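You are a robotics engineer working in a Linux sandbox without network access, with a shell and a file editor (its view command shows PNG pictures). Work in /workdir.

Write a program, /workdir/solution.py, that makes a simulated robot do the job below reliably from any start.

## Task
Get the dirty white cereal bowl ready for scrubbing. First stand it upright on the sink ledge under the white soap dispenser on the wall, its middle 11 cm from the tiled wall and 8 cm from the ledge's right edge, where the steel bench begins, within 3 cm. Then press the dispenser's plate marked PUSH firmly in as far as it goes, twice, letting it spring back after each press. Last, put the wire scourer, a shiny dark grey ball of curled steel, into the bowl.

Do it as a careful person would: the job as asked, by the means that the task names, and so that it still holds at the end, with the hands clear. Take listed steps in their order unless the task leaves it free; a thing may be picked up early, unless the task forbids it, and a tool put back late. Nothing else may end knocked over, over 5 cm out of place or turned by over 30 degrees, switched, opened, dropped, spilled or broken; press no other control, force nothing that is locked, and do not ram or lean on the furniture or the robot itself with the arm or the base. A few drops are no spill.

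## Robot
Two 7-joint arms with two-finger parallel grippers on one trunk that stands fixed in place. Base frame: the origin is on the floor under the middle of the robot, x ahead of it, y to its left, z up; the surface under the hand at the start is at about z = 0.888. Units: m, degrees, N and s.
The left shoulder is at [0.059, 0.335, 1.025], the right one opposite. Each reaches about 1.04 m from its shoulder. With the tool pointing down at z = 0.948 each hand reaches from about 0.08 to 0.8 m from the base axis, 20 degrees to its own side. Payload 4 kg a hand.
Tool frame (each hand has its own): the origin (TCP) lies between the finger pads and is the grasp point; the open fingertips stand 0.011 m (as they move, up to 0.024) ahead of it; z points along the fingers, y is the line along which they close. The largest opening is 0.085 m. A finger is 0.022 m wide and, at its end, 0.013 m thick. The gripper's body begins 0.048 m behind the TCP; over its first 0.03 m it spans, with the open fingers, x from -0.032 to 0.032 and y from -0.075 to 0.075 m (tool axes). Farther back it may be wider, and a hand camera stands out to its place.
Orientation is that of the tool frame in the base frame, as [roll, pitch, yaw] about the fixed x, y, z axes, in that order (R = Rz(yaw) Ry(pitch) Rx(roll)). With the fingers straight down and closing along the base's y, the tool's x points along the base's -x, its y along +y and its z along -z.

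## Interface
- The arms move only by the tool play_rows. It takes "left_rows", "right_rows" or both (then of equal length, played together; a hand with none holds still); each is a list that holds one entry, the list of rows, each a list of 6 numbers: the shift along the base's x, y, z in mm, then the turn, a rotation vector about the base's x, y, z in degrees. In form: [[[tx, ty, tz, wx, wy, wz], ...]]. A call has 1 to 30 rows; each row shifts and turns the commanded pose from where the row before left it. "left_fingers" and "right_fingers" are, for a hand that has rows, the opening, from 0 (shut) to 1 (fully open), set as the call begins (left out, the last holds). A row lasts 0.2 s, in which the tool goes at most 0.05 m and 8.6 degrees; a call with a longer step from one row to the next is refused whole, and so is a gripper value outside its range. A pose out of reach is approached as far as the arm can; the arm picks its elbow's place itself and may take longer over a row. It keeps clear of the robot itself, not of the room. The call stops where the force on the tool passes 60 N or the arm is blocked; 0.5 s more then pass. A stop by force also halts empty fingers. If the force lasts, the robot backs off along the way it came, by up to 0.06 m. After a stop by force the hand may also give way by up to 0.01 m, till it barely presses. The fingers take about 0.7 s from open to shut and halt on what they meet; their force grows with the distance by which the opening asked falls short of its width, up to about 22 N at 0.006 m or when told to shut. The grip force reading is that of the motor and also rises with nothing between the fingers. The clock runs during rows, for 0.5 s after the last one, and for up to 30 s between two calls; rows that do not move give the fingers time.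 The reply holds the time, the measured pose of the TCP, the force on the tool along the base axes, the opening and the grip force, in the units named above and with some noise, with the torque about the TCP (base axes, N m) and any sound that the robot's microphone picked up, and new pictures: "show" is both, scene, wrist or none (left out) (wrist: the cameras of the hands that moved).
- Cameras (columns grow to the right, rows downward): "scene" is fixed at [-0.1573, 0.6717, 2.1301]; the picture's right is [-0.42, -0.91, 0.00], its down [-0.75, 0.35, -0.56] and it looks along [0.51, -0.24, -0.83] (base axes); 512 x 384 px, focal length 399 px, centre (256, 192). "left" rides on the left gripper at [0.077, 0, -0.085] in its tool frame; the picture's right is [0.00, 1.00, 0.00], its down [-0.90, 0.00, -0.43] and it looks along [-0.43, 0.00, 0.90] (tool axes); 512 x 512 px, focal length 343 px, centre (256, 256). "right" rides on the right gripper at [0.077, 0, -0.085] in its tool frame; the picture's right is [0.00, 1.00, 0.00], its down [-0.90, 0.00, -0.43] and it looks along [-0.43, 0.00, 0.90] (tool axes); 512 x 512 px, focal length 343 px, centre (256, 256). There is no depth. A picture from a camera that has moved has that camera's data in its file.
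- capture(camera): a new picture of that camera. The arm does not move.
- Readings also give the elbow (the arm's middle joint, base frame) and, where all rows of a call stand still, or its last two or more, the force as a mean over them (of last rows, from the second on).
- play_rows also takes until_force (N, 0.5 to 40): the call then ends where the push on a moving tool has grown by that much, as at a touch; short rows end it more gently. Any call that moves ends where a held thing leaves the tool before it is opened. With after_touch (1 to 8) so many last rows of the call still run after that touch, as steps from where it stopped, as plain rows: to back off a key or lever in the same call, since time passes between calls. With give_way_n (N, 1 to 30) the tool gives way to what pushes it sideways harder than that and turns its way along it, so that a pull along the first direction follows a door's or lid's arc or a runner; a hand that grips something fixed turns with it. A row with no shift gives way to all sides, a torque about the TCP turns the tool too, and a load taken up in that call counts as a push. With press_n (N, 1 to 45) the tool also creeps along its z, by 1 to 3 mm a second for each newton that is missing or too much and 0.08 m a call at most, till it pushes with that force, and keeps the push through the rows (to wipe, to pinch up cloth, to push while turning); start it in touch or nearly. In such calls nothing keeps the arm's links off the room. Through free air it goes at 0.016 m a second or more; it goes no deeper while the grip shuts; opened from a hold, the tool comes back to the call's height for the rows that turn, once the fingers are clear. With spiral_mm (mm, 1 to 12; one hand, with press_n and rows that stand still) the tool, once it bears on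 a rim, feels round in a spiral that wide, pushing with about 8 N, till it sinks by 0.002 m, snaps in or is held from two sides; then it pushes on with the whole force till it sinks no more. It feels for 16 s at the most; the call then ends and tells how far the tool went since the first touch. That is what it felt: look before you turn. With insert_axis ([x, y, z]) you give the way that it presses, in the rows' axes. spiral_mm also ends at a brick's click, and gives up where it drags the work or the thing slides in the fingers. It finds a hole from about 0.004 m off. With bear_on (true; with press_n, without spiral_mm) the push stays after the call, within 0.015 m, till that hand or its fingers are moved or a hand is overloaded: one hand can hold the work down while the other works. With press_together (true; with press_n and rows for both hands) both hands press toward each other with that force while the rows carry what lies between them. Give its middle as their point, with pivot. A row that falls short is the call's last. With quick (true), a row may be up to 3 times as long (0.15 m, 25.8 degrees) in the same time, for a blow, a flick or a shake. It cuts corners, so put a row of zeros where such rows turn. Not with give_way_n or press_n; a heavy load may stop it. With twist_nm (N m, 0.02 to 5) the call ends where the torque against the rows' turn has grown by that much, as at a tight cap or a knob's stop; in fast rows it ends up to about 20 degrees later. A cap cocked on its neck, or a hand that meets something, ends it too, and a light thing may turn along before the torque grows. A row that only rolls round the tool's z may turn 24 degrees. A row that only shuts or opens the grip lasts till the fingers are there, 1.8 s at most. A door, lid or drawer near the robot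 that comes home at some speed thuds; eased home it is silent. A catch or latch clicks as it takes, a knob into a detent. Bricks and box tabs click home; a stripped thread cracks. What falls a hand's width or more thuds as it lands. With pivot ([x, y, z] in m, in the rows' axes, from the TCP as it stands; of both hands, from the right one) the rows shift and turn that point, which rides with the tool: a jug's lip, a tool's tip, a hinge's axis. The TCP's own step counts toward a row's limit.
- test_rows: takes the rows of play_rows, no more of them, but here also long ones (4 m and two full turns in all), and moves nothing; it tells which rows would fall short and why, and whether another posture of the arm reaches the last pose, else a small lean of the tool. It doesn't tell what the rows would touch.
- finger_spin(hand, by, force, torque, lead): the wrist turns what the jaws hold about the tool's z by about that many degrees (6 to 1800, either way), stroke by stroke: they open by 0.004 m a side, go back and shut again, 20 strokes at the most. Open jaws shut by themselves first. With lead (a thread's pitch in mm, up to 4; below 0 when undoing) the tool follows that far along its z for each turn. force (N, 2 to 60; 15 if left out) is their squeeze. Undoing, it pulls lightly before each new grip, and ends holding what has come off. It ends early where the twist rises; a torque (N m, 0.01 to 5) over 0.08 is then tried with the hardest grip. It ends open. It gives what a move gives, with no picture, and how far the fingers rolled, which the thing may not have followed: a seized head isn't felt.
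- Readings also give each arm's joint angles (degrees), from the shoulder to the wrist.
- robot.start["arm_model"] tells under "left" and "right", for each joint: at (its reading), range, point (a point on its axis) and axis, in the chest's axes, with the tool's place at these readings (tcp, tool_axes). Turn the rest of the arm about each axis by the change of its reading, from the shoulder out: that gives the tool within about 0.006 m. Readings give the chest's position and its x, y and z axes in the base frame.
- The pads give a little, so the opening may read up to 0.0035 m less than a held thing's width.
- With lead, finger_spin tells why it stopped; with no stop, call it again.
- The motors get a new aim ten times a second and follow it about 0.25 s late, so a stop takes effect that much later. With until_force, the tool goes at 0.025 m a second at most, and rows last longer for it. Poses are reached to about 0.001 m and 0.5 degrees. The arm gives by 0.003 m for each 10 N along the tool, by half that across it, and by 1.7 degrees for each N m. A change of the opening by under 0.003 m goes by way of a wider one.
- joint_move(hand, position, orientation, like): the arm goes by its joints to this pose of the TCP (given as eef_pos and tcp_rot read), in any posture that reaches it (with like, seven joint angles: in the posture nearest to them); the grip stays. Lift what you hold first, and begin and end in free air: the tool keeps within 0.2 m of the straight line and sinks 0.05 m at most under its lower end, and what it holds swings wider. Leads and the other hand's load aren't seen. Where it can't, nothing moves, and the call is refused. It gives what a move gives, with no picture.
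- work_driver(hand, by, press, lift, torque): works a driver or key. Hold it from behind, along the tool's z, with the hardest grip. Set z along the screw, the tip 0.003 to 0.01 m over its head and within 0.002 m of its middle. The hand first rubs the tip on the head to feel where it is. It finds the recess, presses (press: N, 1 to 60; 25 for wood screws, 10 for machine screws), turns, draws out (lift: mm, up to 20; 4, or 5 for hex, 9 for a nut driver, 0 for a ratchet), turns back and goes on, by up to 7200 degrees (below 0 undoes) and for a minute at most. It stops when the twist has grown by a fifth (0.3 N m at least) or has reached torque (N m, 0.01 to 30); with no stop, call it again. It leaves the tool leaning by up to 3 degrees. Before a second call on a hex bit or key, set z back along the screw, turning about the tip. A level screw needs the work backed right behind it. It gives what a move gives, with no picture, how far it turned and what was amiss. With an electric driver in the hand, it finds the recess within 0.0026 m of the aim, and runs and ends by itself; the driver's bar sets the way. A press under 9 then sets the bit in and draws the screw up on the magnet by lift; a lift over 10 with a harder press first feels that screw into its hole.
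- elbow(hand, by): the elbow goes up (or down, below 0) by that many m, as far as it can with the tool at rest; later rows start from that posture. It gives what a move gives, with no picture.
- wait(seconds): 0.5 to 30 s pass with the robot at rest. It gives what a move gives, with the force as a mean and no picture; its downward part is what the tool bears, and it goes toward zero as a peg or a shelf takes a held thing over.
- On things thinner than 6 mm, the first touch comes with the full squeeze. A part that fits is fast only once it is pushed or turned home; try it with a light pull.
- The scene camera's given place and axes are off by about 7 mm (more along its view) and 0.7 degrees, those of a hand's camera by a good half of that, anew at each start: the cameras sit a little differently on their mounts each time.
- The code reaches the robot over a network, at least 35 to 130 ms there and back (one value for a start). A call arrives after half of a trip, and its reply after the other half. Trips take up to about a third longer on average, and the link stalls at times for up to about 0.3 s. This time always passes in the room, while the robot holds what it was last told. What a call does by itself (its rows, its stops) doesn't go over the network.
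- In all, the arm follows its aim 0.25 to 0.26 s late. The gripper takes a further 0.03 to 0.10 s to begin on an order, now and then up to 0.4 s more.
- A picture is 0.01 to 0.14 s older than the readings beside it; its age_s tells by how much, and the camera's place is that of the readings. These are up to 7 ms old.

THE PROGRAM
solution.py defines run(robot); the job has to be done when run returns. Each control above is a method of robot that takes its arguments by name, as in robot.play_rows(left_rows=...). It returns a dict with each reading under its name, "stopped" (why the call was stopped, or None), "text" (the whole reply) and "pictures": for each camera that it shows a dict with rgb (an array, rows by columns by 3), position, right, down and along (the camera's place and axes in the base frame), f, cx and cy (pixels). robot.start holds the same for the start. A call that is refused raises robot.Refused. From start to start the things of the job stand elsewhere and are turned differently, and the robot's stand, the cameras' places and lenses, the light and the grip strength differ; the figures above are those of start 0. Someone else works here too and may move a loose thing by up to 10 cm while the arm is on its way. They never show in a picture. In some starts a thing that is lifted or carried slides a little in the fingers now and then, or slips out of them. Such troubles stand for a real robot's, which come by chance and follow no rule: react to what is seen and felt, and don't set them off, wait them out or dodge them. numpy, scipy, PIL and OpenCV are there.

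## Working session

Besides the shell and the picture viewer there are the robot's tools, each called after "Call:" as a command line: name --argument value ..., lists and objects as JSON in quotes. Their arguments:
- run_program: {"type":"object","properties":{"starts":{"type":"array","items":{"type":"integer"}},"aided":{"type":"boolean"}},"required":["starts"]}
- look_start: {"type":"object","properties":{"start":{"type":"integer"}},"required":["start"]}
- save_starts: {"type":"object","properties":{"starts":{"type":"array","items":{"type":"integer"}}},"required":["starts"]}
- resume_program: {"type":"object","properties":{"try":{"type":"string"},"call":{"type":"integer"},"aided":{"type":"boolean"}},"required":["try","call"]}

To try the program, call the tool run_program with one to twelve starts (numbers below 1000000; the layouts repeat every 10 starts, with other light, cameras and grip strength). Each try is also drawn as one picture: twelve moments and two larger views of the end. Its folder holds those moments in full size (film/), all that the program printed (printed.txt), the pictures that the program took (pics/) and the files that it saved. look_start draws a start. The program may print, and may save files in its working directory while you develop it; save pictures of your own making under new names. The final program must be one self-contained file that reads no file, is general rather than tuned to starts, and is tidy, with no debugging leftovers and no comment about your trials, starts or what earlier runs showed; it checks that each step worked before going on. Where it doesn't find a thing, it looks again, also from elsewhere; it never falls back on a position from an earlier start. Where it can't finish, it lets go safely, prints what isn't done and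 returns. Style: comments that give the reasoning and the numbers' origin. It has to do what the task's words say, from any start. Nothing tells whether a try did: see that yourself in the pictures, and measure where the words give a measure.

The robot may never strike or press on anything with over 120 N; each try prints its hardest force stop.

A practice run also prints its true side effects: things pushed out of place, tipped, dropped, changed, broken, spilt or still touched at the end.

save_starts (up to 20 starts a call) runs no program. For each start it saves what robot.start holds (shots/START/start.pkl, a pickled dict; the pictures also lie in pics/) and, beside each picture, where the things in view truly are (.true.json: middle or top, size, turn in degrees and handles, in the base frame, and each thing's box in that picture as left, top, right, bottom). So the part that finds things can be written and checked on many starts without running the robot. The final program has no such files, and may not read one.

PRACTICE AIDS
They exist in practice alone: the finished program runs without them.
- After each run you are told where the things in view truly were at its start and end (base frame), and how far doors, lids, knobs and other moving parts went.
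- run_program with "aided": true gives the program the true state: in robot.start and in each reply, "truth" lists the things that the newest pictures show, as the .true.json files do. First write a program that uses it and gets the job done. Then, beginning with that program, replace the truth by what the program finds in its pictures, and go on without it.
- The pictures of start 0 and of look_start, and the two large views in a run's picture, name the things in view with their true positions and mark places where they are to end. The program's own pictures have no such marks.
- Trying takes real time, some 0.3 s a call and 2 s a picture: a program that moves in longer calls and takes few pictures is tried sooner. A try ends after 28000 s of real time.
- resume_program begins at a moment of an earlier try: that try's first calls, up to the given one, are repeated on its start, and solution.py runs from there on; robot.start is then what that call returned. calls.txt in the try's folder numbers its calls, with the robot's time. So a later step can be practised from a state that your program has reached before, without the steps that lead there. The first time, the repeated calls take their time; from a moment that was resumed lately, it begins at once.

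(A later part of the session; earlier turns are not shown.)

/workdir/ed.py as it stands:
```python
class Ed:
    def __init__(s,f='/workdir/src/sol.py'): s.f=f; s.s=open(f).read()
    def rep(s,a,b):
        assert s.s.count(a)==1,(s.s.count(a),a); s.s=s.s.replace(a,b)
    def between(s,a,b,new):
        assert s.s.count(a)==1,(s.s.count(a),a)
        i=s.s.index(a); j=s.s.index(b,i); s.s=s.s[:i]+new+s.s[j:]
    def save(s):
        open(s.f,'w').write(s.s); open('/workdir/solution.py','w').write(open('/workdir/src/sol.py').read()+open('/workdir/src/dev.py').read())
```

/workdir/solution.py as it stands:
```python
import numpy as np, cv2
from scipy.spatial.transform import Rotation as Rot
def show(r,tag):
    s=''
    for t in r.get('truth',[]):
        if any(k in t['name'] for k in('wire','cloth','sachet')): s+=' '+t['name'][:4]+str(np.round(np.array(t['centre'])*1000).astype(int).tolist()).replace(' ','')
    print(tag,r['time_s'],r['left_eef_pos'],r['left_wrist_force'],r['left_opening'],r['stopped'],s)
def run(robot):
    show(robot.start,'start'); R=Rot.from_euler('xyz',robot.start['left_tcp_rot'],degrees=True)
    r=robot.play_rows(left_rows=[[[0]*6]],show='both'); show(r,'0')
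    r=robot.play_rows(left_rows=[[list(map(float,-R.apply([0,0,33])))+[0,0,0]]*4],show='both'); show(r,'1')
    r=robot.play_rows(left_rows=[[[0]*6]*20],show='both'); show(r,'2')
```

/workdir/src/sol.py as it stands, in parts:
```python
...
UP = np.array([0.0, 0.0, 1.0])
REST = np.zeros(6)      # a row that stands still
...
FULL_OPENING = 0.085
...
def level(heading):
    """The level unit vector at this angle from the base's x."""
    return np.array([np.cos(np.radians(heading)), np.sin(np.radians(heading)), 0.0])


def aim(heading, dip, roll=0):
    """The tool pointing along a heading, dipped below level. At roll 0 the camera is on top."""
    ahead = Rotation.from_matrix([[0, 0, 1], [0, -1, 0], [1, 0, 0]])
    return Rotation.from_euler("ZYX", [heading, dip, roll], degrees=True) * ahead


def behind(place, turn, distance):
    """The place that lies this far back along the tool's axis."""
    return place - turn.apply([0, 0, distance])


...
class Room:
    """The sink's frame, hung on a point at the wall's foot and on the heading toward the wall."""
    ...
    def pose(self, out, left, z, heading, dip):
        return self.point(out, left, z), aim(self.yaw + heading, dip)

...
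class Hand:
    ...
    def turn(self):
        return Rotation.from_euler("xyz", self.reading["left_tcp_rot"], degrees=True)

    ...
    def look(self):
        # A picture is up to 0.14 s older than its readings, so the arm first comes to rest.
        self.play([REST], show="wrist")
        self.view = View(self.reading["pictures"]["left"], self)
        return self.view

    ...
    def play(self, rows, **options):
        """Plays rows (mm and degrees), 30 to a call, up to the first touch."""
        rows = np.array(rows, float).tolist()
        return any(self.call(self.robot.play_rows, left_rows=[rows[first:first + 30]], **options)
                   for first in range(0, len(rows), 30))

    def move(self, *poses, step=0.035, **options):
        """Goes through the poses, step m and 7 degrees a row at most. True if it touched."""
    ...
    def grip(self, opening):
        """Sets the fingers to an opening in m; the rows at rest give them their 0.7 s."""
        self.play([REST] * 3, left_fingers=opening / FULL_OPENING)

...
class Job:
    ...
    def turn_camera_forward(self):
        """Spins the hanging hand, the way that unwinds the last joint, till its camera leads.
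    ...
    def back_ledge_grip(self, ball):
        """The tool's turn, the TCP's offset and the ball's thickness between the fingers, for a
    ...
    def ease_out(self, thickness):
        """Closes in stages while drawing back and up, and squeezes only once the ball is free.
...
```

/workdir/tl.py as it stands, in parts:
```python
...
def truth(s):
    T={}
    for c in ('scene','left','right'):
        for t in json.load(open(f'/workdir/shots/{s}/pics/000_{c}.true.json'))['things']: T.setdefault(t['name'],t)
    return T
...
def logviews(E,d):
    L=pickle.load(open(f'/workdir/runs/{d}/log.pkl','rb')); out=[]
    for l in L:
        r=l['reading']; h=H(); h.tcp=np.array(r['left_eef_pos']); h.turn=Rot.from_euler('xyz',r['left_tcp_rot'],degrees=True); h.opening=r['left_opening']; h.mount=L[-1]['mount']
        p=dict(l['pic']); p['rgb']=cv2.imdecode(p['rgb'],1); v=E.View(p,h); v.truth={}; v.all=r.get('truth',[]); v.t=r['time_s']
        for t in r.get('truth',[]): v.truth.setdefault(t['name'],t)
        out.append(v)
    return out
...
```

View /workdir/tmp/m.png

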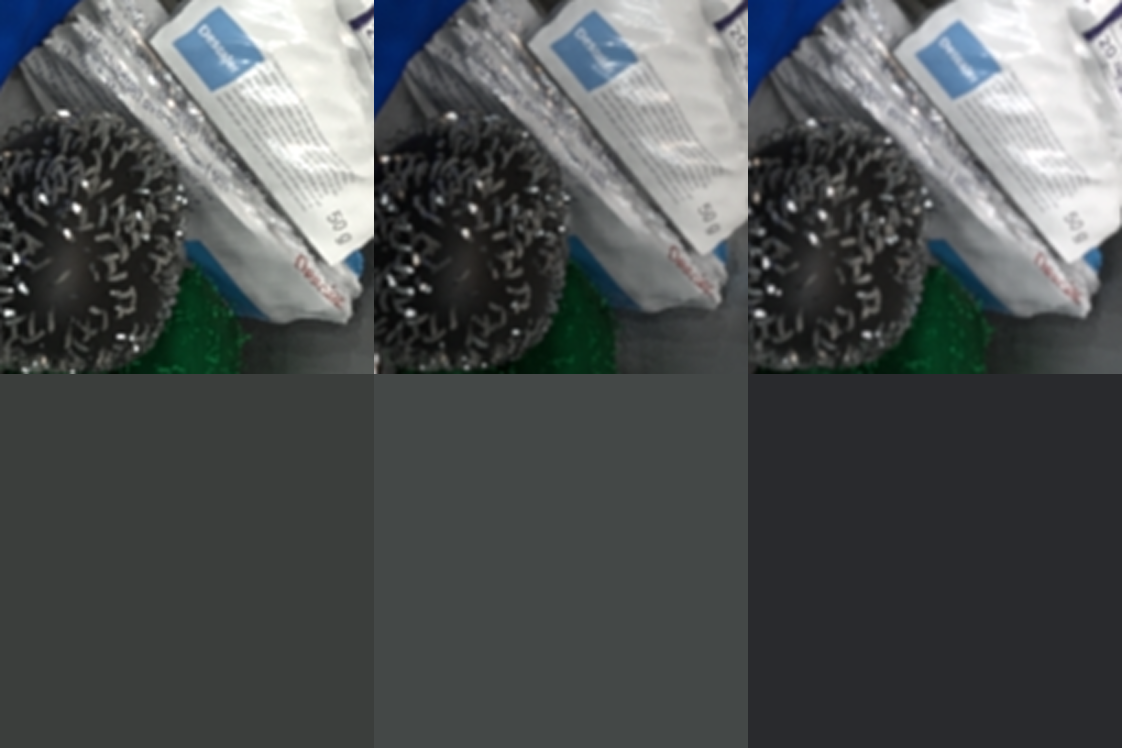

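```bash
cd /workdir; cat exp2.py; echo -----; cat mkvar.py; ls shots | tr '\n' ' '; cat runs/014_start*/printed.txt | cut -c1-250 | head -40
```

```text
def run(robot):
    job=Job(robot); h=job.hand
    def T(n): return [np.array(t['centre']) for t in h.reading['truth'] if t['name']==n]
    P=dict(d=16,u=0,left=0,roll=-78,head=40,dip=30,op=76,seq=[(62,0,0),(54,0,0),(46,2,2),(38,4,4)]); v=K[round(float(robot.start['pictures']['scene']['position'][0]),4)]; P.update(v); print('VAR',v)
    off=np.array([t for t in robot.start['truth'] if 'push pad' in t['name']][0]['handles'][0])-[0.796,0.36,1.17]
    room=job.room=Room(np.array([.9,.29,0])+off*[1,1,0],0)
    job.turn_camera_forward()
    h.move(room.pose(.28,.10,1.12,0,35),room.pose(.40,.49,1.06,42,27),left_fingers=P['op']/85)
    ref=[('wire scourer','S',[0.77,1.032,0.905]),('scouring pad','lo',[0.811,0.972,0.894]),('scouring pad','up',[0.831,0.993,0.919]),('microfibre cloth','cl',[0.69,1.102,0.902]),('wad of empty wrappers','wad',[0.82,1.071,0.912]),('empty descaler sachet','sach',[0.814,1.101,0.962])]
    def rep(tag):
        h.look(); o=[]
        for n,k,c in ref:
            d=[x-c-off for x in T(n)]
            if not d: o.append(k+'?'); continue
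            d=min(d,key=np.linalg.norm)*1000
            if np.linalg.norm(d)>1 and not(k=='S' and np.linalg.norm(d)>30): o.append(k+'(%.0f %.0f %.0f)'%tuple(d) if k=='S' else k+'%.0f'%np.linalg.norm(d))
        t=T('wire scourer')
        print(tag,' '.join(o),'in(%.0f %.0f %.0f)'%tuple(h.turn.inv().apply(t[0]-h.tcp)*1000) if t else '','o%.0f F%.0f'%(h.opening*1000,np.linalg.norm(h.force)),end=' | ')
    s=np.array([0.77,1.032,0.905])+off
    R=aim(P['head'],P['dip'],P['roll']); g=s+R.apply([P['left'],P['u'],-P['d']])/1000
    try:
        h.move((behind(g,R,.13),R)); h.look(); h.move((behind(g,R,.05),R)); h.look()
        if h.move((g,R),step=.004,until_force=4): print('TOUCH',np.round(R.inv().apply(h.tcp-g)*1000))
        rep('in'); b=-level(P['head'])
        for op,mb,mu in P['seq']:
            row=np.r_[(b*mb+UP*mu)/2,0,0,0]; h.play([row,row],left_fingers=op/85); rep(op)
        h.move((h.tcp+b*.025+UP*.02,R),step=.006); rep('out')
        for op in(21,10): h.play([np.zeros(6)],left_fingers=op/85)
        h.grip(0); rep('shut')
        job.withdraw(); h.move((room.point(.40,.47,1.02),h.turn)); h.move(room.pose(.36,.14,1.05,10,50)); h.play([np.zeros(6)]*10); h.look()
        t=T('wire scourer'); print('carried',np.round(h.turn.inv().apply(t[0]-h.tcp)*1000) if t else None,h.opening)
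    except Hitch as e: print('HITCH',e)
-----
import pickle,sys
V=eval(sys.argv[1]); K={}
for i,v in V.items():
    K[round(float(pickle.load(open(f'/workdir/shots/{i}/start.pkl','rb'))['pictures']['scene']['position'][0]),4)]=v
open('/workdir/solution.py','w').write(open('/workdir/src/sol.py').read()+f'K={K}\n'+open('/workdir/exp2.py').read()+open('/workdir/src/dev.py').read())
0 1 10 11 12 13 14 15 16 17 18 19 2 3 4 5 6 7 8 9 VAR {}
in  in(0 -0 17) o77 F1 | 62  in(0 -0 17) o62 F0 | 54 S(2 1 1) wad1 sach1 in(0 2 18) o54 F1 | 46 S(0 1 -1) wad1 sach1 in(0 2 20) o45 F4 | 38 S(1 0 4) lo1 up1 wad1 sach1 in(0 2 23) o36 F0 | out lo1 up1 wad1 sach1 in(1 2 23) o35 F1 | shut lo1 up1 wad1 s
cpu 1 sim 52.5
VAR {'d': 13, 'dip': 34, 'roll': -72}
in  in(0 -3 12) o76 F1 | 62 S(2 -0 1) wad1 sach1 in(-1 -1 13) o62 F1 | 54 S(2 1 0) wad2 sach1 in(-0 1 14) o53 F6 | 46 S(0 1 -2) wad2 sach1 in(0 2 16) o44 F6 | 38 S(1 -1 5) lo1 up1 wad3 sach45 in(0 2 17) o38 F1 | out lo1 up1 wad3 sach46 in(0 2 17) o38
cpu 1 sim 51.6
VAR {'d': 10, 'dip': 36, 'roll': -75, 'op': 80}
in  in(-0 0 10) o81 F1 | 62  in(-0 0 10) o62 F1 | 54 S(0 1 -1) lo1 in(0 1 12) o52 F4 | 46 S(-2 -0 -2) in(-0 2 12) o46 F5 | 38 S(-2 -1 5) lo1 up2 in(0 1 14) o36 F0 | out lo1 up2 in(0 1 15) o35 F1 | shut lo1 up2 in(0 -0 17) o11 F1 | carried [ 0.  1. 18
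cpu 1 sim 50.1
```

```bash
cd /workdir && cat > exp3.py <<'EOF'

def run(robot):
    job=Job(robot); h=job.hand
    def T(n): return [t for t in h.reading['truth'] if t['name']==n]
    P=dict(d=10,u=-3,left=1,roll=-76,head=40,op=80); v=K[round(float(robot.start['pictures']['scene']['position'][0]),4)]; P.update(v); print({k:x for k,x in v.items() if k!='seq'})
    off=np.array([t for t in robot.start['truth'] if 'push pad' in t['name']][0]['handles'][0])-[0.796,0.36,1.17]
    room=job.room=Room(np.array([.9,.29,0])+off*[1,1,0],0)
    job.turn_camera_forward()
    h.move(room.pose(.28,.10,1.12,0,35),room.pose(.40,.49,1.06,42,27),left_fingers=P['op']/85)
    s=np.array([0.77,1.032,0.905])+off; H=level(P['head']); ref={}
    def rep(tag):
        o=[]
        for n,k in (('wire scourer','S'),('microfibre cloth','c'),('wad of empty wrappers','w'),('empty descaler sachet','s')):
            if not T(n): continue
            c=np.array(T(n)[0]['centre']); d=(c-ref.setdefault(k,c))*1000
            if k=='S': o.append('%.0f,%.0f'%(d@H,d[2]) if np.linalg.norm(d)<30 else ''); i=h.turn.inv().apply(c-h.tcp)*1000
            elif np.linalg.norm(d)>.5: o.append(k+'%.0f'%np.linalg.norm(d))
        print(f'{tag}:'+' '.join(o),'F%.0f'%np.linalg.norm(h.force) if np.linalg.norm(h.force)>2.5 else '',end='|')
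        return i
    R=job.back_ledge_grip(s)[0]
    if 'dip' in P: R=aim(P['head'],P['dip'],P['roll'])
    g=s+R.apply([P['left'],P['u'],-P['d']])/1000
    try:
        h.move((behind(g,R,.13),R)); h.move((behind(g,R,.05),R)); h.look(); rep('')
        if h.move((g,R),step=.004,until_force=6): print('TOUCH',np.round(R.inv().apply(h.tcp-g)*1000))
        rep('in')
        for op,dy,dz,mb,mu in P['seq']:
            row=np.r_[(R.apply([0,dy,dz])-H*mb+UP*mu)/2,0,0,0]; h.play([row,row],**({'left_fingers':op/85} if op else {})); rep(op or 'm')
        h.move((h.tcp-H*.025+UP*.02,R),step=.006); rep('out')
        for op in(21,10): h.play([np.zeros(6)],left_fingers=op/85)
        h.grip(0); h.move((behind(h.tcp,R,.1),R)); h.play([REST]*12); print('held',np.round(rep('end')),h.opening)
    except Hitch as e: print('HITCH',e)
EOF
sed 's/exp2/exp3/' mkvar.py > mkvar3.py
python3 mkvar3.py "(lambda S0,S1,S2: {
0:dict(n='S0',u=-3,seq=S0), 1:dict(n='S0',u=-6,seq=S0),
3:dict(n='S1',u=-1,seq=S1), 4:dict(n='S1',u=-5,seq=S1), 5:dict(n='S1',u=-3,seq=S1),
6:dict(n='S2',u=-1,seq=S2), 7:dict(n='S2',u=-5,seq=S2), 2:dict(n='S2',u=-3,seq=S2)})(
[(60,0,0,0,0),(52,0,0,1,2),(44,0,0,2,5),(36,0,0,4,5)],
[(70,-5,0,0,0),(62,-3,0,4,0),(54,0,0,4,1),(46,0,0,4,4),(36,0,0,4,5)],
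[(66,-4,2,0,0),(0,0,0,8,-1),(58,0,0,3,1),(50,0,0,3,3),(42,0,0,3,5),(36,0,0,3,4)])"
```

```text
(no output)
```

Call:
run_program --starts '[0,1,2,3,4,5,6,7]' --aided true

```text
start 0: the program ran to its end; ended at 37 s after 16 calls; force stops 0; side effects: wire scourer is still touched; picture: runs/023_start0/film.png
truly, at the start (base frame, m): cereal bowl middle [0.38, 0.395, 0.914], turned -90.0 degrees; sink ledge top [0.54, 0.395, 0.88], turned -90.0 degrees; dish soap dispenser push pad middle [0.802, 0.36, 1.172], slid to -0.0 (shut 0.0, open 0.012); wire scourer middle [0.77, 1.032, 0.905]; dish brush middle [0.528, -0.33, 0.908], turned 86.0 degrees; teaspoon middle [0.48, -0.435, 0.895], turned -88.0 degrees; ramekin middle [0.595, -0.1, 0.935], turned -90.0 degrees; sponge middle [0.69, -0.25, 0.904]; spoon middle [0.48, 0.02, 0.897], turned -86.0 degrees; dinner plate middle [0.71, -0.48, 0.9], turned -90.0 degrees; top drawer middle [0.354, -0.542, 0.732], slid to 0.0 (shut 0.0, open 0.42)
truly, at the end (base frame, m): cereal bowl middle [0.38, 0.395, 0.914], turned -90.0 degrees; sink ledge top [0.54, 0.395, 0.88], turned -90.0 degrees; dish soap dispenser push pad middle [0.802, 0.36, 1.172], slid to -0.0 (shut 0.0, open 0.012); wire scourer middle [0.68, 0.959, 0.985]; cream cleaner bottle middle [0.811, 0.904, 1.028], turned -18.0 degrees; scouring pad middle [0.811, 0.972, 0.894]; microfibre cloth middle [0.69, 1.102, 0.902]; scouring pad middle [0.83, 0.994, 0.919]; wad of empty wrappers middle [0.82, 1.071, 0.912]; empty descaler sachet middle [0.814, 1.101, 0.962]; cream cleaner flip lid middle [0.799, 0.936, 1.166], turned to 150.0 degrees (shut 0.0, open 165.0); dish brush middle [0.528, -0.33, 0.908], turned 86.0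 degrees; tap lever middle [0.75, 0.688, 0.979], turned to 0.0 degrees (shut 0.0, open 38.0); tap heat knob middle [0.808, 0.714, 0.946], turned to -0.0 degrees (shut 0.0, open 60.0); tap spout middle [0.729, 0.77, 1.199], turned to 0.0 degrees (shut -55.0, open 55.0); teaspoon middle [0.48, -0.435, 0.895], turned -88.0 degrees
truly, parts that move: dish soap dispenser push pad slides from 0 (shut) to 12 (open) mm: -0 at the start, -0 to -0 on the way, -0 at the end; top drawer slides from 0 (shut) to 420 (open) mm: 0 at the start, 0 to 0 on the way, 0 at the end; tap spout turns from -55 (shut) to 55 (open) degrees: 0 at the start, 0 to 0 on the way, 0 at the end; tap lever turns from 0 (shut) to 38 (open) degrees: 0 at the start, 0 to 0 on the way, 0 at the end; tap heat knob turns from 0 (shut) to 60 (open) degrees: -0 at the start, -0 to -0 on the way, -0 at the end; cream cleaner flip lid turns from 0 (shut) to 165 (open) degrees: 150 at the start, 150 to 150 on the way, 150 at the end; spray trigger turns from 0 (shut) to 20 (open) degrees: -0 at the start, -0 to -0 on the way, -0 at the end
{'n': 'S0', 'u': -3}
:0,0 |in:0,0 |60:-1,0 |52:-3,-2 F8|44:-5,-2 F4|36:-6,22 |out: |end: |held [ 0.  0. 13.] 0.0153
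cpu 0 sim 37.0

start 1: the program ran to its end; ended at 37 s after 16 calls; force stops 0; side effects: wire scourer is still touched; picture: runs/023_start1/film.png
truly, at the start (base frame, m): cereal bowl middle [0.348, 0.353, 0.914], turned -178.0 degrees; sink ledge top [0.54, 0.345, 0.88], turned -90.0 degrees; dish soap dispenser push pad middle [0.802, 0.31, 1.172], slid to -0.0 (shut 0.0, open 0.012); wire scourer middle [0.77, 0.982, 0.905]; dish brush middle [0.528, -0.38, 0.908], turned 86.0 degrees; teaspoon middle [0.48, -0.485, 0.895], turned -88.0 degrees; ramekin middle [0.595, -0.15, 0.935], turned -90.0 degrees; spoon middle [0.48, -0.03, 0.897], turned -86.0 degrees; sponge middle [0.69, -0.3, 0.904]
truly, at the end (base frame, m): cereal bowl middle [0.348, 0.353, 0.914], turned -178.0 degrees; dish soap dispenser push pad middle [0.802, 0.31, 1.172], slid to -0.0 (shut 0.0, open 0.012); wire scourer middle [0.686, 0.911, 0.986]; cream cleaner bottle middle [0.811, 0.854, 1.028], turned -18.0 degrees; scouring pad middle [0.811, 0.922, 0.894]; microfibre cloth middle [0.69, 1.052, 0.902]; scouring pad middle [0.831, 0.943, 0.919]; wad of empty wrappers middle [0.82, 1.021, 0.912]; cream cleaner flip lid middle [0.799, 0.886, 1.166], turned to 150.0 degrees (shut 0.0, open 165.0); empty descaler sachet middle [0.805, 1.07, 0.92]; dish brush middle [0.528, -0.38, 0.908], turned 86.0 degrees; tap spout middle [0.729, 0.72, 1.199], turned to 0.0 degrees (shut -55.0, open 55.0); tap heat knob middle [0.808, 0.664, 0.946], turned to -0.0 degrees (shut 0.0, open 60.0); teaspoon middle [0.48, -0.485, 0.895], turned -88.0 degrees; ramekin middle [0.595, -0.15, 0.935], turned -90.0 degrees; spray bottle middle [0.826, 0.578, 0.998], turned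 -80.0 degrees
truly, parts that move: dish soap dispenser push pad slides from 0 (shut) to 12 (open) mm: -0 at the start, -0 to -0 on the way, -0 at the end; tap spout turns from -55 (shut) to 55 (open) degrees: 0 at the start, 0 to 0 on the way, 0 at the end; tap lever turns from 0 (shut) to 38 (open) degrees: 0 at the start, 0 to 0 on the way, 0 at the end; tap heat knob turns from 0 (shut) to 60 (open) degrees: -0 at the start, -0 to -0 on the way, -0 at the end; cream cleaner flip lid turns from 0 (shut) to 165 (open) degrees: 150 at the start, 150 to 150 on the way, 150 at the end
{'n': 'S0', 'u': -6}
:0,0 |in:0,0 |60:-2,-1 |52:-2,0 |44:-4,3 s4 |36:-6,8 s47 |out: s47 |end: s47 |held [-3.  1. 18.] 0.0106
cpu 0 sim 36.6

start 2: the program ran to its end; ended at 37 s after 18 calls; force stops 0; side effects: wire scourer is still touched; picture: runs/023_start2/film.png
truly, at the start (base frame, m): cereal bowl middle [0.355, 0.273, 0.914], turned 179.0 degrees; sink ledge top [0.59, 0.295, 0.88], turned -90.0 degrees; dish soap dispenser push pad middle [0.852, 0.26, 1.172], slid to -0.0 (shut 0.0, open 0.012); wire scourer middle [0.82, 0.932, 0.905]; dish brush middle [0.578, -0.43, 0.908], turned 86.0 degrees; teaspoon middle [0.53, -0.535, 0.895], turned -88.0 degrees; spoon middle [0.53, -0.08, 0.897], turned -86.0 degrees; ramekin middle [0.645, -0.2, 0.935], turned -90.0 degrees; sponge middle [0.74, -0.35, 0.904]
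truly, at the end (base frame, m): cereal bowl middle [0.355, 0.273, 0.914], turned 179.0 degrees; dish soap dispenser push pad middle [0.852, 0.26, 1.172], slid to -0.0 (shut 0.0, open 0.012); wire scourer middle [0.71, 0.853, 0.996]; cream cleaner bottle middle [0.861, 0.804, 1.028], turned -18.0 degrees; scouring pad middle [0.861, 0.872, 0.894]; microfibre cloth middle [0.737, 1.001, 0.901]; scouring pad middle [0.881, 0.893, 0.919]; cream cleaner flip lid middle [0.849, 0.836, 1.166], turned to 150.0 degrees (shut 0.0, open 165.0); wad of empty wrappers middle [0.87, 0.971, 0.912]; empty descaler sachet middle [0.864, 1.001, 0.962]; tap lever middle [0.8, 0.588, 0.979], turned to 0.0 degrees (shut 0.0, open 38.0); tap spout middle [0.779, 0.67, 1.199], turned to 0.0 degrees (shut -55.0, open 55.0); dish brush middle [0.578, -0.43, 0.908], turned 86.0 degrees; spray bottle middle [0.876, 0.528, 0.998], turned -80.0 degrees; teaspoon middle [0.53, -0.535, 0.895], turned -88.0 degrees; spoon middle [0.53, -0.08, 0.897], turned -86.0 degrees
truly, parts that move: dish soap dispenser push pad slides from 0 (shut) to 12 (open) mm: -0 at the start, -0 to -0 on the way, -0 at the end; tap spout turns from -55 (shut) to 55 (open) degrees: 0 at the start, 0 to 0 on the way, 0 at the end; tap lever turns from 0 (shut) to 38 (open) degrees: 0 at the start, 0 to 0 on the way, 0 at the end; cream cleaner flip lid turns from 0 (shut) to 165 (open) degrees: 150 at the start, 150 to 150 on the way, 150 at the end; spray trigger turns from 0 (shut) to 20 (open) degrees: -0 at the start, -0 to -0 on the way, -0 at the end
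{'n': 'S2', 'u': -3}
:0,0 |in:0,0 |66:-2,-1 |m:-10,-1 |58:-22,3 c2 |50:-25,5 c3 |42: c3 |36: c3 |out: c3 |end: c3 |held [11. -0.  3.] 0.0106
cpu 0 sim 37.0

start 3: the program ran to its end; ended at 36 s after 17 calls; force stops 0; side effects: wire scourer is still touched; picture: runs/023_start3/film.png
truly, at the start (base frame, m): cereal bowl middle [0.356, 0.345, 0.914], turned -90.0 degrees; sink ledge top [0.54, 0.345, 0.88], turned -90.0 degrees; dish soap dispenser push pad middle [0.802, 0.31, 1.172], slid to -0.0 (shut 0.0, open 0.012); wire scourer middle [0.77, 0.982, 0.905]; dish brush middle [0.528, -0.38, 0.908], turned 86.0 degrees; teaspoon middle [0.48, -0.485, 0.895], turned -88.0 degrees; ramekin middle [0.595, -0.15, 0.935], turned -90.0 degrees; spoon middle [0.48, -0.03, 0.897], turned -86.0 degrees; sponge middle [0.69, -0.3, 0.904]
truly, at the end (base frame, m): cereal bowl middle [0.356, 0.345, 0.914], turned -90.0 degrees; sink ledge top [0.54, 0.345, 0.88], turned -90.0 degrees; dish soap dispenser push pad middle [0.802, 0.31, 1.172], slid to -0.0 (shut 0.0, open 0.012); wire scourer middle [0.666, 0.901, 0.989]; cream cleaner bottle middle [0.811, 0.854, 1.028], turned -18.0 degrees; scouring pad middle [0.812, 0.921, 0.894]; microfibre cloth middle [0.69, 1.052, 0.902]; scouring pad middle [0.83, 0.944, 0.919]; wad of empty wrappers middle [0.82, 1.021, 0.912]; empty descaler sachet middle [0.814, 1.051, 0.962]; cream cleaner flip lid middle [0.799, 0.886, 1.166], turned to 150.0 degrees (shut 0.0, open 165.0); dish brush middle [0.528, -0.38, 0.908], turned 86.0 degrees; tap lever middle [0.75, 0.638, 0.979], turned to 0.0 degrees (shut 0.0, open 38.0); tap heat knob middle [0.808, 0.664, 0.946], turned to -0.0 degrees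 (shut 0.0, open 60.0); tap spout middle [0.729, 0.72, 1.199], turned to 0.0 degrees (shut -55.0, open 55.0); teaspoon middle [0.48, -0.485, 0.895], turned -88.0 degrees
truly, parts that move: dish soap dispenser push pad slides from 0 (shut) to 12 (open) mm: -0 at the start, -0 to -0 on the way, -0 at the end; tap spout turns from -55 (shut) to 55 (open) degrees: 0 at the start, 0 to 0 on the way, 0 at the end; tap lever turns from 0 (shut) to 38 (open) degrees: 0 at the start, 0 to 0 on the way, 0 at the end; tap heat knob turns from 0 (shut) to 60 (open) degrees: -0 at the start, -0 to -0 on the way, -0 at the end; cream cleaner flip lid turns from 0 (shut) to 165 (open) degrees: 150 at the start, 150 to 150 on the way, 150 at the end
{'n': 'S1', 'u': -1}
:0,0 |in:0,0 |70:-2,0 |62:-17,0 |54:-19,0 |46:-23,2 |36:-26,7 |out: |end: |held [-0. -1.  4.] 0.0145
cpu 0 sim 36.2

start 4: the program ran to its end; ended at 39 s after 17 calls; force stops 0; side effects: wire scourer is still touched; picture: runs/023_start4/film.png
truly, at the start (base frame, m): cereal bowl middle [0.371, 0.345, 0.914], turned -90.0 degrees; sink ledge top [0.54, 0.345, 0.88], turned -90.0 degrees; dish soap dispenser push pad middle [0.802, 0.31, 1.172], slid to -0.0 (shut 0.0, open 0.012); wire scourer middle [0.77, 0.982, 0.905]; dish brush middle [0.528, -0.38, 0.908], turned 86.0 degrees; teaspoon middle [0.48, -0.485, 0.895], turned -88.0 degrees; ramekin middle [0.595, -0.15, 0.935], turned -90.0 degrees; spoon middle [0.48, -0.03, 0.897], turned -86.0 degrees; sponge middle [0.69, -0.3, 0.904]
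truly, at the end (base frame, m): cereal bowl middle [0.371, 0.345, 0.914], turned -90.0 degrees; dish soap dispenser push pad middle [0.802, 0.31, 1.172], slid to -0.0 (shut 0.0, open 0.012); wire scourer middle [0.657, 0.9, 0.992]; cream cleaner bottle middle [0.811, 0.854, 1.028], turned -18.0 degrees; scouring pad middle [0.811, 0.922, 0.894]; microfibre cloth middle [0.686, 1.049, 0.9]; scouring pad middle [0.831, 0.943, 0.919]; wad of empty wrappers middle [0.82, 1.021, 0.912]; empty descaler sachet middle [0.814, 1.051, 0.962]; cream cleaner flip lid middle [0.799, 0.886, 1.166], turned to 150.0 degrees (shut 0.0, open 165.0); dish brush middle [0.528, -0.38, 0.908], turned 86.0 degrees; tap spout middle [0.729, 0.72, 1.199], turned to 0.0 degrees (shut -55.0, open 55.0); teaspoon middle [0.48, -0.485, 0.895], turned -88.0 degrees; ramekin middle [0.595, -0.15, 0.935], turned -90.0 degrees; spray bottle middle [0.826, 0.578, 0.998], turned -80.0 degrees; spoon middle [0.48, -0.03, 0.897], turned -86.0 degrees
truly, parts that move: dish soap dispenser push pad slides from 0 (shut) to 12 (open) mm: -0 at the start, -0 to -0 on the way, -0 at the end; tap spout turns from -55 (shut) to 55 (open) degrees: 0 at the start, 0 to 0 on the way, 0 at the end; tap lever turns from 0 (shut) to 38 (open) degrees: 0 at the start, 0 to 0 on the way, 0 at the end; tap heat knob turns from 0 (shut) to 60 (open) degrees: -0 at the start, -0 to -0 on the way, -0 at the end; cream cleaner flip lid turns from 0 (shut) to 165 (open) degrees: 150 at the start, 150 to 150 on the way, 150 at the end
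{'n': 'S1', 'u': -5}
:0,0 |in:0,0 |70:-4,-1 |62:-25,3 c2 |54: c4 |46: c5 |36: c5 |out: c5 |end: c5 |held [11.  2. -4.] 0.0141
cpu 0 sim 38.6

start 5: the program ran to its end; ended at 38 s after 17 calls; force stops 0; side effects: wire scourer is still touched; picture: runs/023_start5/film.png
truly, at the start (base frame, m): cereal bowl middle [0.4, 0.345, 0.914], turned -90.0 degrees; sink ledge top [0.59, 0.345, 0.88], turned -90.0 degrees; dish soap dispenser push pad middle [0.852, 0.31, 1.172], slid to -0.0 (shut 0.0, open 0.012); wire scourer middle [0.82, 0.982, 0.905]; dish brush middle [0.578, -0.38, 0.908], turned 86.0 degrees; teaspoon middle [0.53, -0.485, 0.895], turned -88.0 degrees; ramekin middle [0.645, -0.15, 0.935], turned -90.0 degrees; spoon middle [0.53, -0.03, 0.897], turned -86.0 degrees; sponge middle [0.74, -0.3, 0.904]
truly, at the end (base frame, m): cereal bowl middle [0.4, 0.345, 0.914], turned -90.0 degrees; dish soap dispenser push pad middle [0.852, 0.31, 1.172], slid to -0.0 (shut 0.0, open 0.012); wire scourer middle [0.714, 0.904, 0.977]; cream cleaner bottle middle [0.861, 0.854, 1.028], turned -18.0 degrees; scouring pad middle [0.861, 0.922, 0.894]; microfibre cloth middle [0.739, 1.051, 0.901]; scouring pad middle [0.881, 0.943, 0.919]; wad of empty wrappers middle [0.87, 1.021, 0.912]; empty descaler sachet middle [0.864, 1.051, 0.962]; cream cleaner flip lid middle [0.849, 0.886, 1.166], turned to 150.0 degrees (shut 0.0, open 165.0); tap lever middle [0.8, 0.638, 0.979], turned to 0.0 degrees (shut 0.0, open 38.0); tap heat knob middle [0.858, 0.664, 0.946], turned to -0.0 degrees (shut 0.0, open 60.0); tap spout middle [0.779, 0.72, 1.199], turned to 0.0 degrees (shut -55.0, open 55.0); dish brush middle [0.578,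 -0.38, 0.908], turned 86.0 degrees; teaspoon middle [0.53, -0.485, 0.895], turned -88.0 degrees; spray bottle middle [0.876, 0.578, 0.998], turned -80.0 degrees
truly, parts that move: dish soap dispenser push pad slides from 0 (shut) to 12 (open) mm: -0 at the start, -0 to -0 on the way, -0 at the end; tap spout turns from -55 (shut) to 55 (open) degrees: 0 at the start, 0 to 0 on the way, 0 at the end; tap lever turns from 0 (shut) to 38 (open) degrees: 0 at the start, 0 to 0 on the way, 0 at the end; tap heat knob turns from 0 (shut) to 60 (open) degrees: -0 at the start, -0 to -0 on the way, -0 at the end; cream cleaner flip lid turns from 0 (shut) to 165 (open) degrees: 150 at the start, 150 to 150 on the way, 150 at the end; spray trigger turns from 0 (shut) to 20 (open) degrees: -0 at the start, -0 to -0 on the way, -0 at the end
{'n': 'S1', 'u': -3}
:0,0 |in:0,0 |70:-1,0 |62:-8,-1 |54:-14,-1 c1 |46:-19,0 c2 |36:-22,2 c2 |out: c2 |end: c2 |held [ 3.  1. 11.] 0.0106
cpu 0 sim 38.2

start 6: the program ran to its end; ended at 39 s after 18 calls; force stops 0; side effects: wire scourer is still touched; picture: runs/023_start6/film.png
truly, at the start (base frame, m): cereal bowl middle [0.437, 0.345, 0.914], turned 178.0 degrees; dish soap dispenser push pad middle [0.802, 0.31, 1.172], slid to -0.0 (shut 0.0, open 0.012); wire scourer middle [0.77, 0.982, 0.905]; dish brush middle [0.528, -0.38, 0.908], turned 86.0 degrees; teaspoon middle [0.48, -0.485, 0.895], turned -88.0 degrees; ramekin middle [0.595, -0.15, 0.935], turned -90.0 degrees; spoon middle [0.48, -0.03, 0.897], turned -86.0 degrees; sponge middle [0.69, -0.3, 0.904]
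truly, at the end (base frame, m): cereal bowl middle [0.437, 0.345, 0.914], turned 178.0 degrees; dish soap dispenser push pad middle [0.802, 0.31, 1.172], slid to -0.0 (shut 0.0, open 0.012); wire scourer middle [0.671, 0.904, 0.991]; cream cleaner bottle middle [0.811, 0.854, 1.028], turned -18.0 degrees; scouring pad middle [0.812, 0.921, 0.894]; microfibre cloth middle [0.69, 1.052, 0.902]; scouring pad middle [0.83, 0.944, 0.919]; cream cleaner flip lid middle [0.799, 0.886, 1.166], turned to 150.0 degrees (shut 0.0, open 165.0); wad of empty wrappers middle [0.82, 1.021, 0.912]; empty descaler sachet middle [0.814, 1.051, 0.962]; tap lever middle [0.75, 0.638, 0.979], turned to 0.0 degrees (shut 0.0, open 38.0); dish brush middle [0.528, -0.38, 0.908], turned 86.0 degrees; tap spout middle [0.729, 0.72, 1.199], turned to 0.0 degrees (shut -55.0, open 55.0); tap heat knob middle [0.808, 0.664, 0.946], turned to -0.0 degrees (shut 0.0, open 60.0); teaspoon middle [0.48, -0.485, 0.895], turned -88.0 degrees; ramekin middle [0.595, -0.15, 0.935], turned -90.0 degrees
truly, parts that move: dish soap dispenser push pad slides from 0 (shut) to 12 (open) mm: -0 at the start, -0 to -0 on the way, -0 at the end; tap spout turns from -55 (shut) to 55 (open) degrees: 0 at the start, 0 to 0 on the way, 0 at the end; tap lever turns from 0 (shut) to 38 (open) degrees: 0 at the start, 0 to 0 on the way, 0 at the end; tap heat knob turns from 0 (shut) to 60 (open) degrees: -0 at the start, -0 to -0 on the way, -0 at the end; cream cleaner flip lid turns from 0 (shut) to 165 (open) degrees: 150 at the start, 150 to 150 on the way, 150 at the end; spray trigger turns from 0 (shut) to 20 (open) degrees: -0 at the start, -0 to -0 on the way, -0 at the end
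{'n': 'S2', 'u': -1}
:0,0 |in:0,0 |66:-2,0 |m:-10,0 |58:-15,0 |50:-16,1 |42:-19,5 |36:-21,9 |out: |end: |held [ 3.  0. 11.] 0.0124
cpu 0 sim 38.9

start 7: the program ran to its end; ended at 40 s after 18 calls; force stops 0; side effects: wire scourer is still touched; picture: runs/023_start7/film.png
truly, at the start (base frame, m): cereal bowl middle [0.545, 0.345, 0.914], turned -90.0 degrees; sink ledge top [0.54, 0.345, 0.88], turned -90.0 degrees; dish soap dispenser push pad middle [0.802, 0.31, 1.172], slid to -0.0 (shut 0.0, open 0.012); wire scourer middle [0.77, 0.982, 0.905]; dish brush middle [0.528, -0.38, 0.908], turned 86.0 degrees; teaspoon middle [0.48, -0.485, 0.895], turned -88.0 degrees; ramekin middle [0.595, -0.15, 0.935], turned -90.0 degrees; spoon middle [0.48, -0.03, 0.897], turned -86.0 degrees; sponge middle [0.69, -0.3, 0.904]
truly, at the end (base frame, m): cereal bowl middle [0.545, 0.345, 0.914], turned -90.0 degrees; sink ledge top [0.54, 0.345, 0.88], turned -90.0 degrees; dish soap dispenser push pad middle [0.802, 0.31, 1.172], slid to -0.0 (shut 0.0, open 0.012); wire scourer middle [0.66, 0.904, 0.995]; cream cleaner bottle middle [0.811, 0.854, 1.028], turned -18.0 degrees; scouring pad middle [0.811, 0.922, 0.894]; microfibre cloth middle [0.688, 1.051, 0.901]; scouring pad middle [0.83, 0.944, 0.919]; wad of empty wrappers middle [0.82, 1.021, 0.912]; empty descaler sachet middle [0.814, 1.051, 0.962]; cream cleaner flip lid middle [0.799, 0.886, 1.166], turned to 150.0 degrees (shut 0.0, open 165.0); dish brush middle [0.528, -0.38, 0.908], turned 86.0 degrees; tap spout middle [0.729, 0.72, 1.199], turned to 0.0 degrees (shut -55.0, open 55.0); teaspoon middle [0.48, -0.485, 0.895], turned -88.0 degrees; ramekin middle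 [0.595, -0.15, 0.935], turned -90.0 degrees; spray bottle middle [0.826, 0.578, 0.998], turned -80.0 degrees
truly, parts that move: dish soap dispenser push pad slides from 0 (shut) to 12 (open) mm: -0 at the start, -0 to -0 on the way, -0 at the end; tap spout turns from -55 (shut) to 55 (open) degrees: 0 at the start, 0 to 0 on the way, 0 at the end; tap lever turns from 0 (shut) to 38 (open) degrees: 0 at the start, 0 to 0 on the way, 0 at the end; tap heat knob turns from 0 (shut) to 60 (open) degrees: -0 at the start, -0 to -0 on the way, -0 at the end; cream cleaner flip lid turns from 0 (shut) to 165 (open) degrees: 150 at the start, 150 to 150 on the way, 150 at the end
{'n': 'S2', 'u': -5}
:0,0 |in:0,0 |66:-2,-1 |m:-11,0 |58:-23,3 c2 |50:-25,5 c2 |42: c2 |36: c2 |out: c2 |end: c2 |held [ 9. -1.  1.] 0.0114
cpu 0 sim 39.9
```

```bash
cd /workdir; python3 - <<'EOF'
import sys,re; sys.path.insert(0,'/workdir')
from tl import *; import sol
O=[]
for d in sorted(glob.glob('runs/01[567]_*')+glob.glob('runs/021_*')):
    if not os.path.exists(d+'/log.pkl'): continue
    M=open(d+'/moves.txt').read().split('\n')
    m=next(l for l in M if "'until_': 6" in l and float(l.split('p[')[1].split(',')[1])>.8)
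    t=float(m.split()[0]); p=np.array(eval(m.split(' p')[1].split(' F')[0]))
    v=[v for v in logviews(sol,d[5:]) if v.t<t][-1]; c=np.array(v.truth['wire scourer']['centre'])
    O.append(v.turn.inv().apply(p-c)*1000)
O=np.array(O); print(len(O),O.mean(0),O.std(0),O.min(0),O.max(0))
EOF
```

```text
23 [  2.3741  -2.8825 -11.0971] [1.495  1.6297 1.0372] [ -0.313  -5.207 -13.465] [ 5.9888  0.91   -9.4558]
```

```bash
cd /workdir && cat > e3.py <<'EOF'
from ed import Ed
e=Ed()
e.rep('''ATTEMPTS = 6
''','''ATTEMPTS = 6

# Two ways to close on the scourer, in stages of (opening, back, up) in mm; the fingers act before
# the arm follows. Across, the ball is 70 thick. From over and under it is 58, and at 66 the upper
# finger is just on it and rakes it toward the lower one, away from the things behind it.
PINCH = ((71, 0, 0), (62, 1, 2), (53, 2, 5), (43, 5, 5))
RAKE = ((66, 10, -2), (56, 4, 1), (46, 5, 4), (36, 5, 6))
''')
e.rep('''        """The tool's turn, the TCP's offset and the ball's thickness between the fingers, for a
        scourer among the cleaning things behind the basin.
''','''        """The tool's turn, the TCP's offset and the way to close, for a scourer among the cleaning
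        things behind the basin.
''')
e.rep("dip, -76), short, 0.058","dip, -76), short, RAKE")
e.rep("short + 0.006 * UP, 0.070","short + 0.006 * UP, PINCH")
e.rep("return choice, 0.004 * UP, 0.070","return choice, 0.004 * UP, PINCH")
e.rep("turn, offset, thickness = self","turn, offset, stages = self")
e.rep("self.ease_out(thickness)","self.ease_out(stages)")
e.between("    def ease_out(self, thickness):","        for opening in (0.021, 0.010):",'''    def ease_out(self, stages):
        """Closes in stages while drawing back and up, and squeezes only once the ball is free.

        The fingertips advance as they close and the soft ball bulges; either would push it into
        what stands behind it, and a millimetre there tips the propped-up sachet.
        """
        hand = self.hand
        back = hand.turn.apply([0, 0, -1]) * [1, 1, 0]
        for opening, away, rise in stages:
            row = np.append(away * back + rise * UP, [0, 0, 0]) / 2
            hand.play([row, row], left_fingers=opening / 1000 / FULL_OPENING)
        hand.move((hand.tcp + 0.03 * back + 0.02 * UP, hand.turn), step=0.006)
''')
e.save()
EOF
python3 e3.py
python3 - <<'EOF'
s=open('/workdir/exp3.py').read()
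a=s.index("        for op,dy,dz,mb,mu in P['seq']:"); b=s.index("h.move((behind(h.tcp,R,.1),R))")
s=s[:a]+"""        c0=h.call
        def c1(*a,**k):
            r=c0(*a,**k)
            if k.get('left_fingers',0)>.3: rep('%.0f'%(k['left_fingers']*85))
            return r
        h.call=c1; job.ease_out(P.get('seq',RAKE)); """+s[b:]
open('/workdir/exp4.py','w').write(s)
EOF
sed 's/exp2/exp4/' mkvar.py > mkvar4.py
python3 mkvar4.py "{0:dict(u=1,left=2,d=13),1:dict(u=-6,left=2,d=11),2:dict(u=-3,left=5,d=11),3:dict(u=1,left=0,d=9),4:dict(u=-3,left=2,d=11),5:dict(u=-6,left=5,d=13),6:dict(u=-5,left=0,d=9),7:dict(u=-1,left=5,d=13)}"
```

```text
(no output)
```

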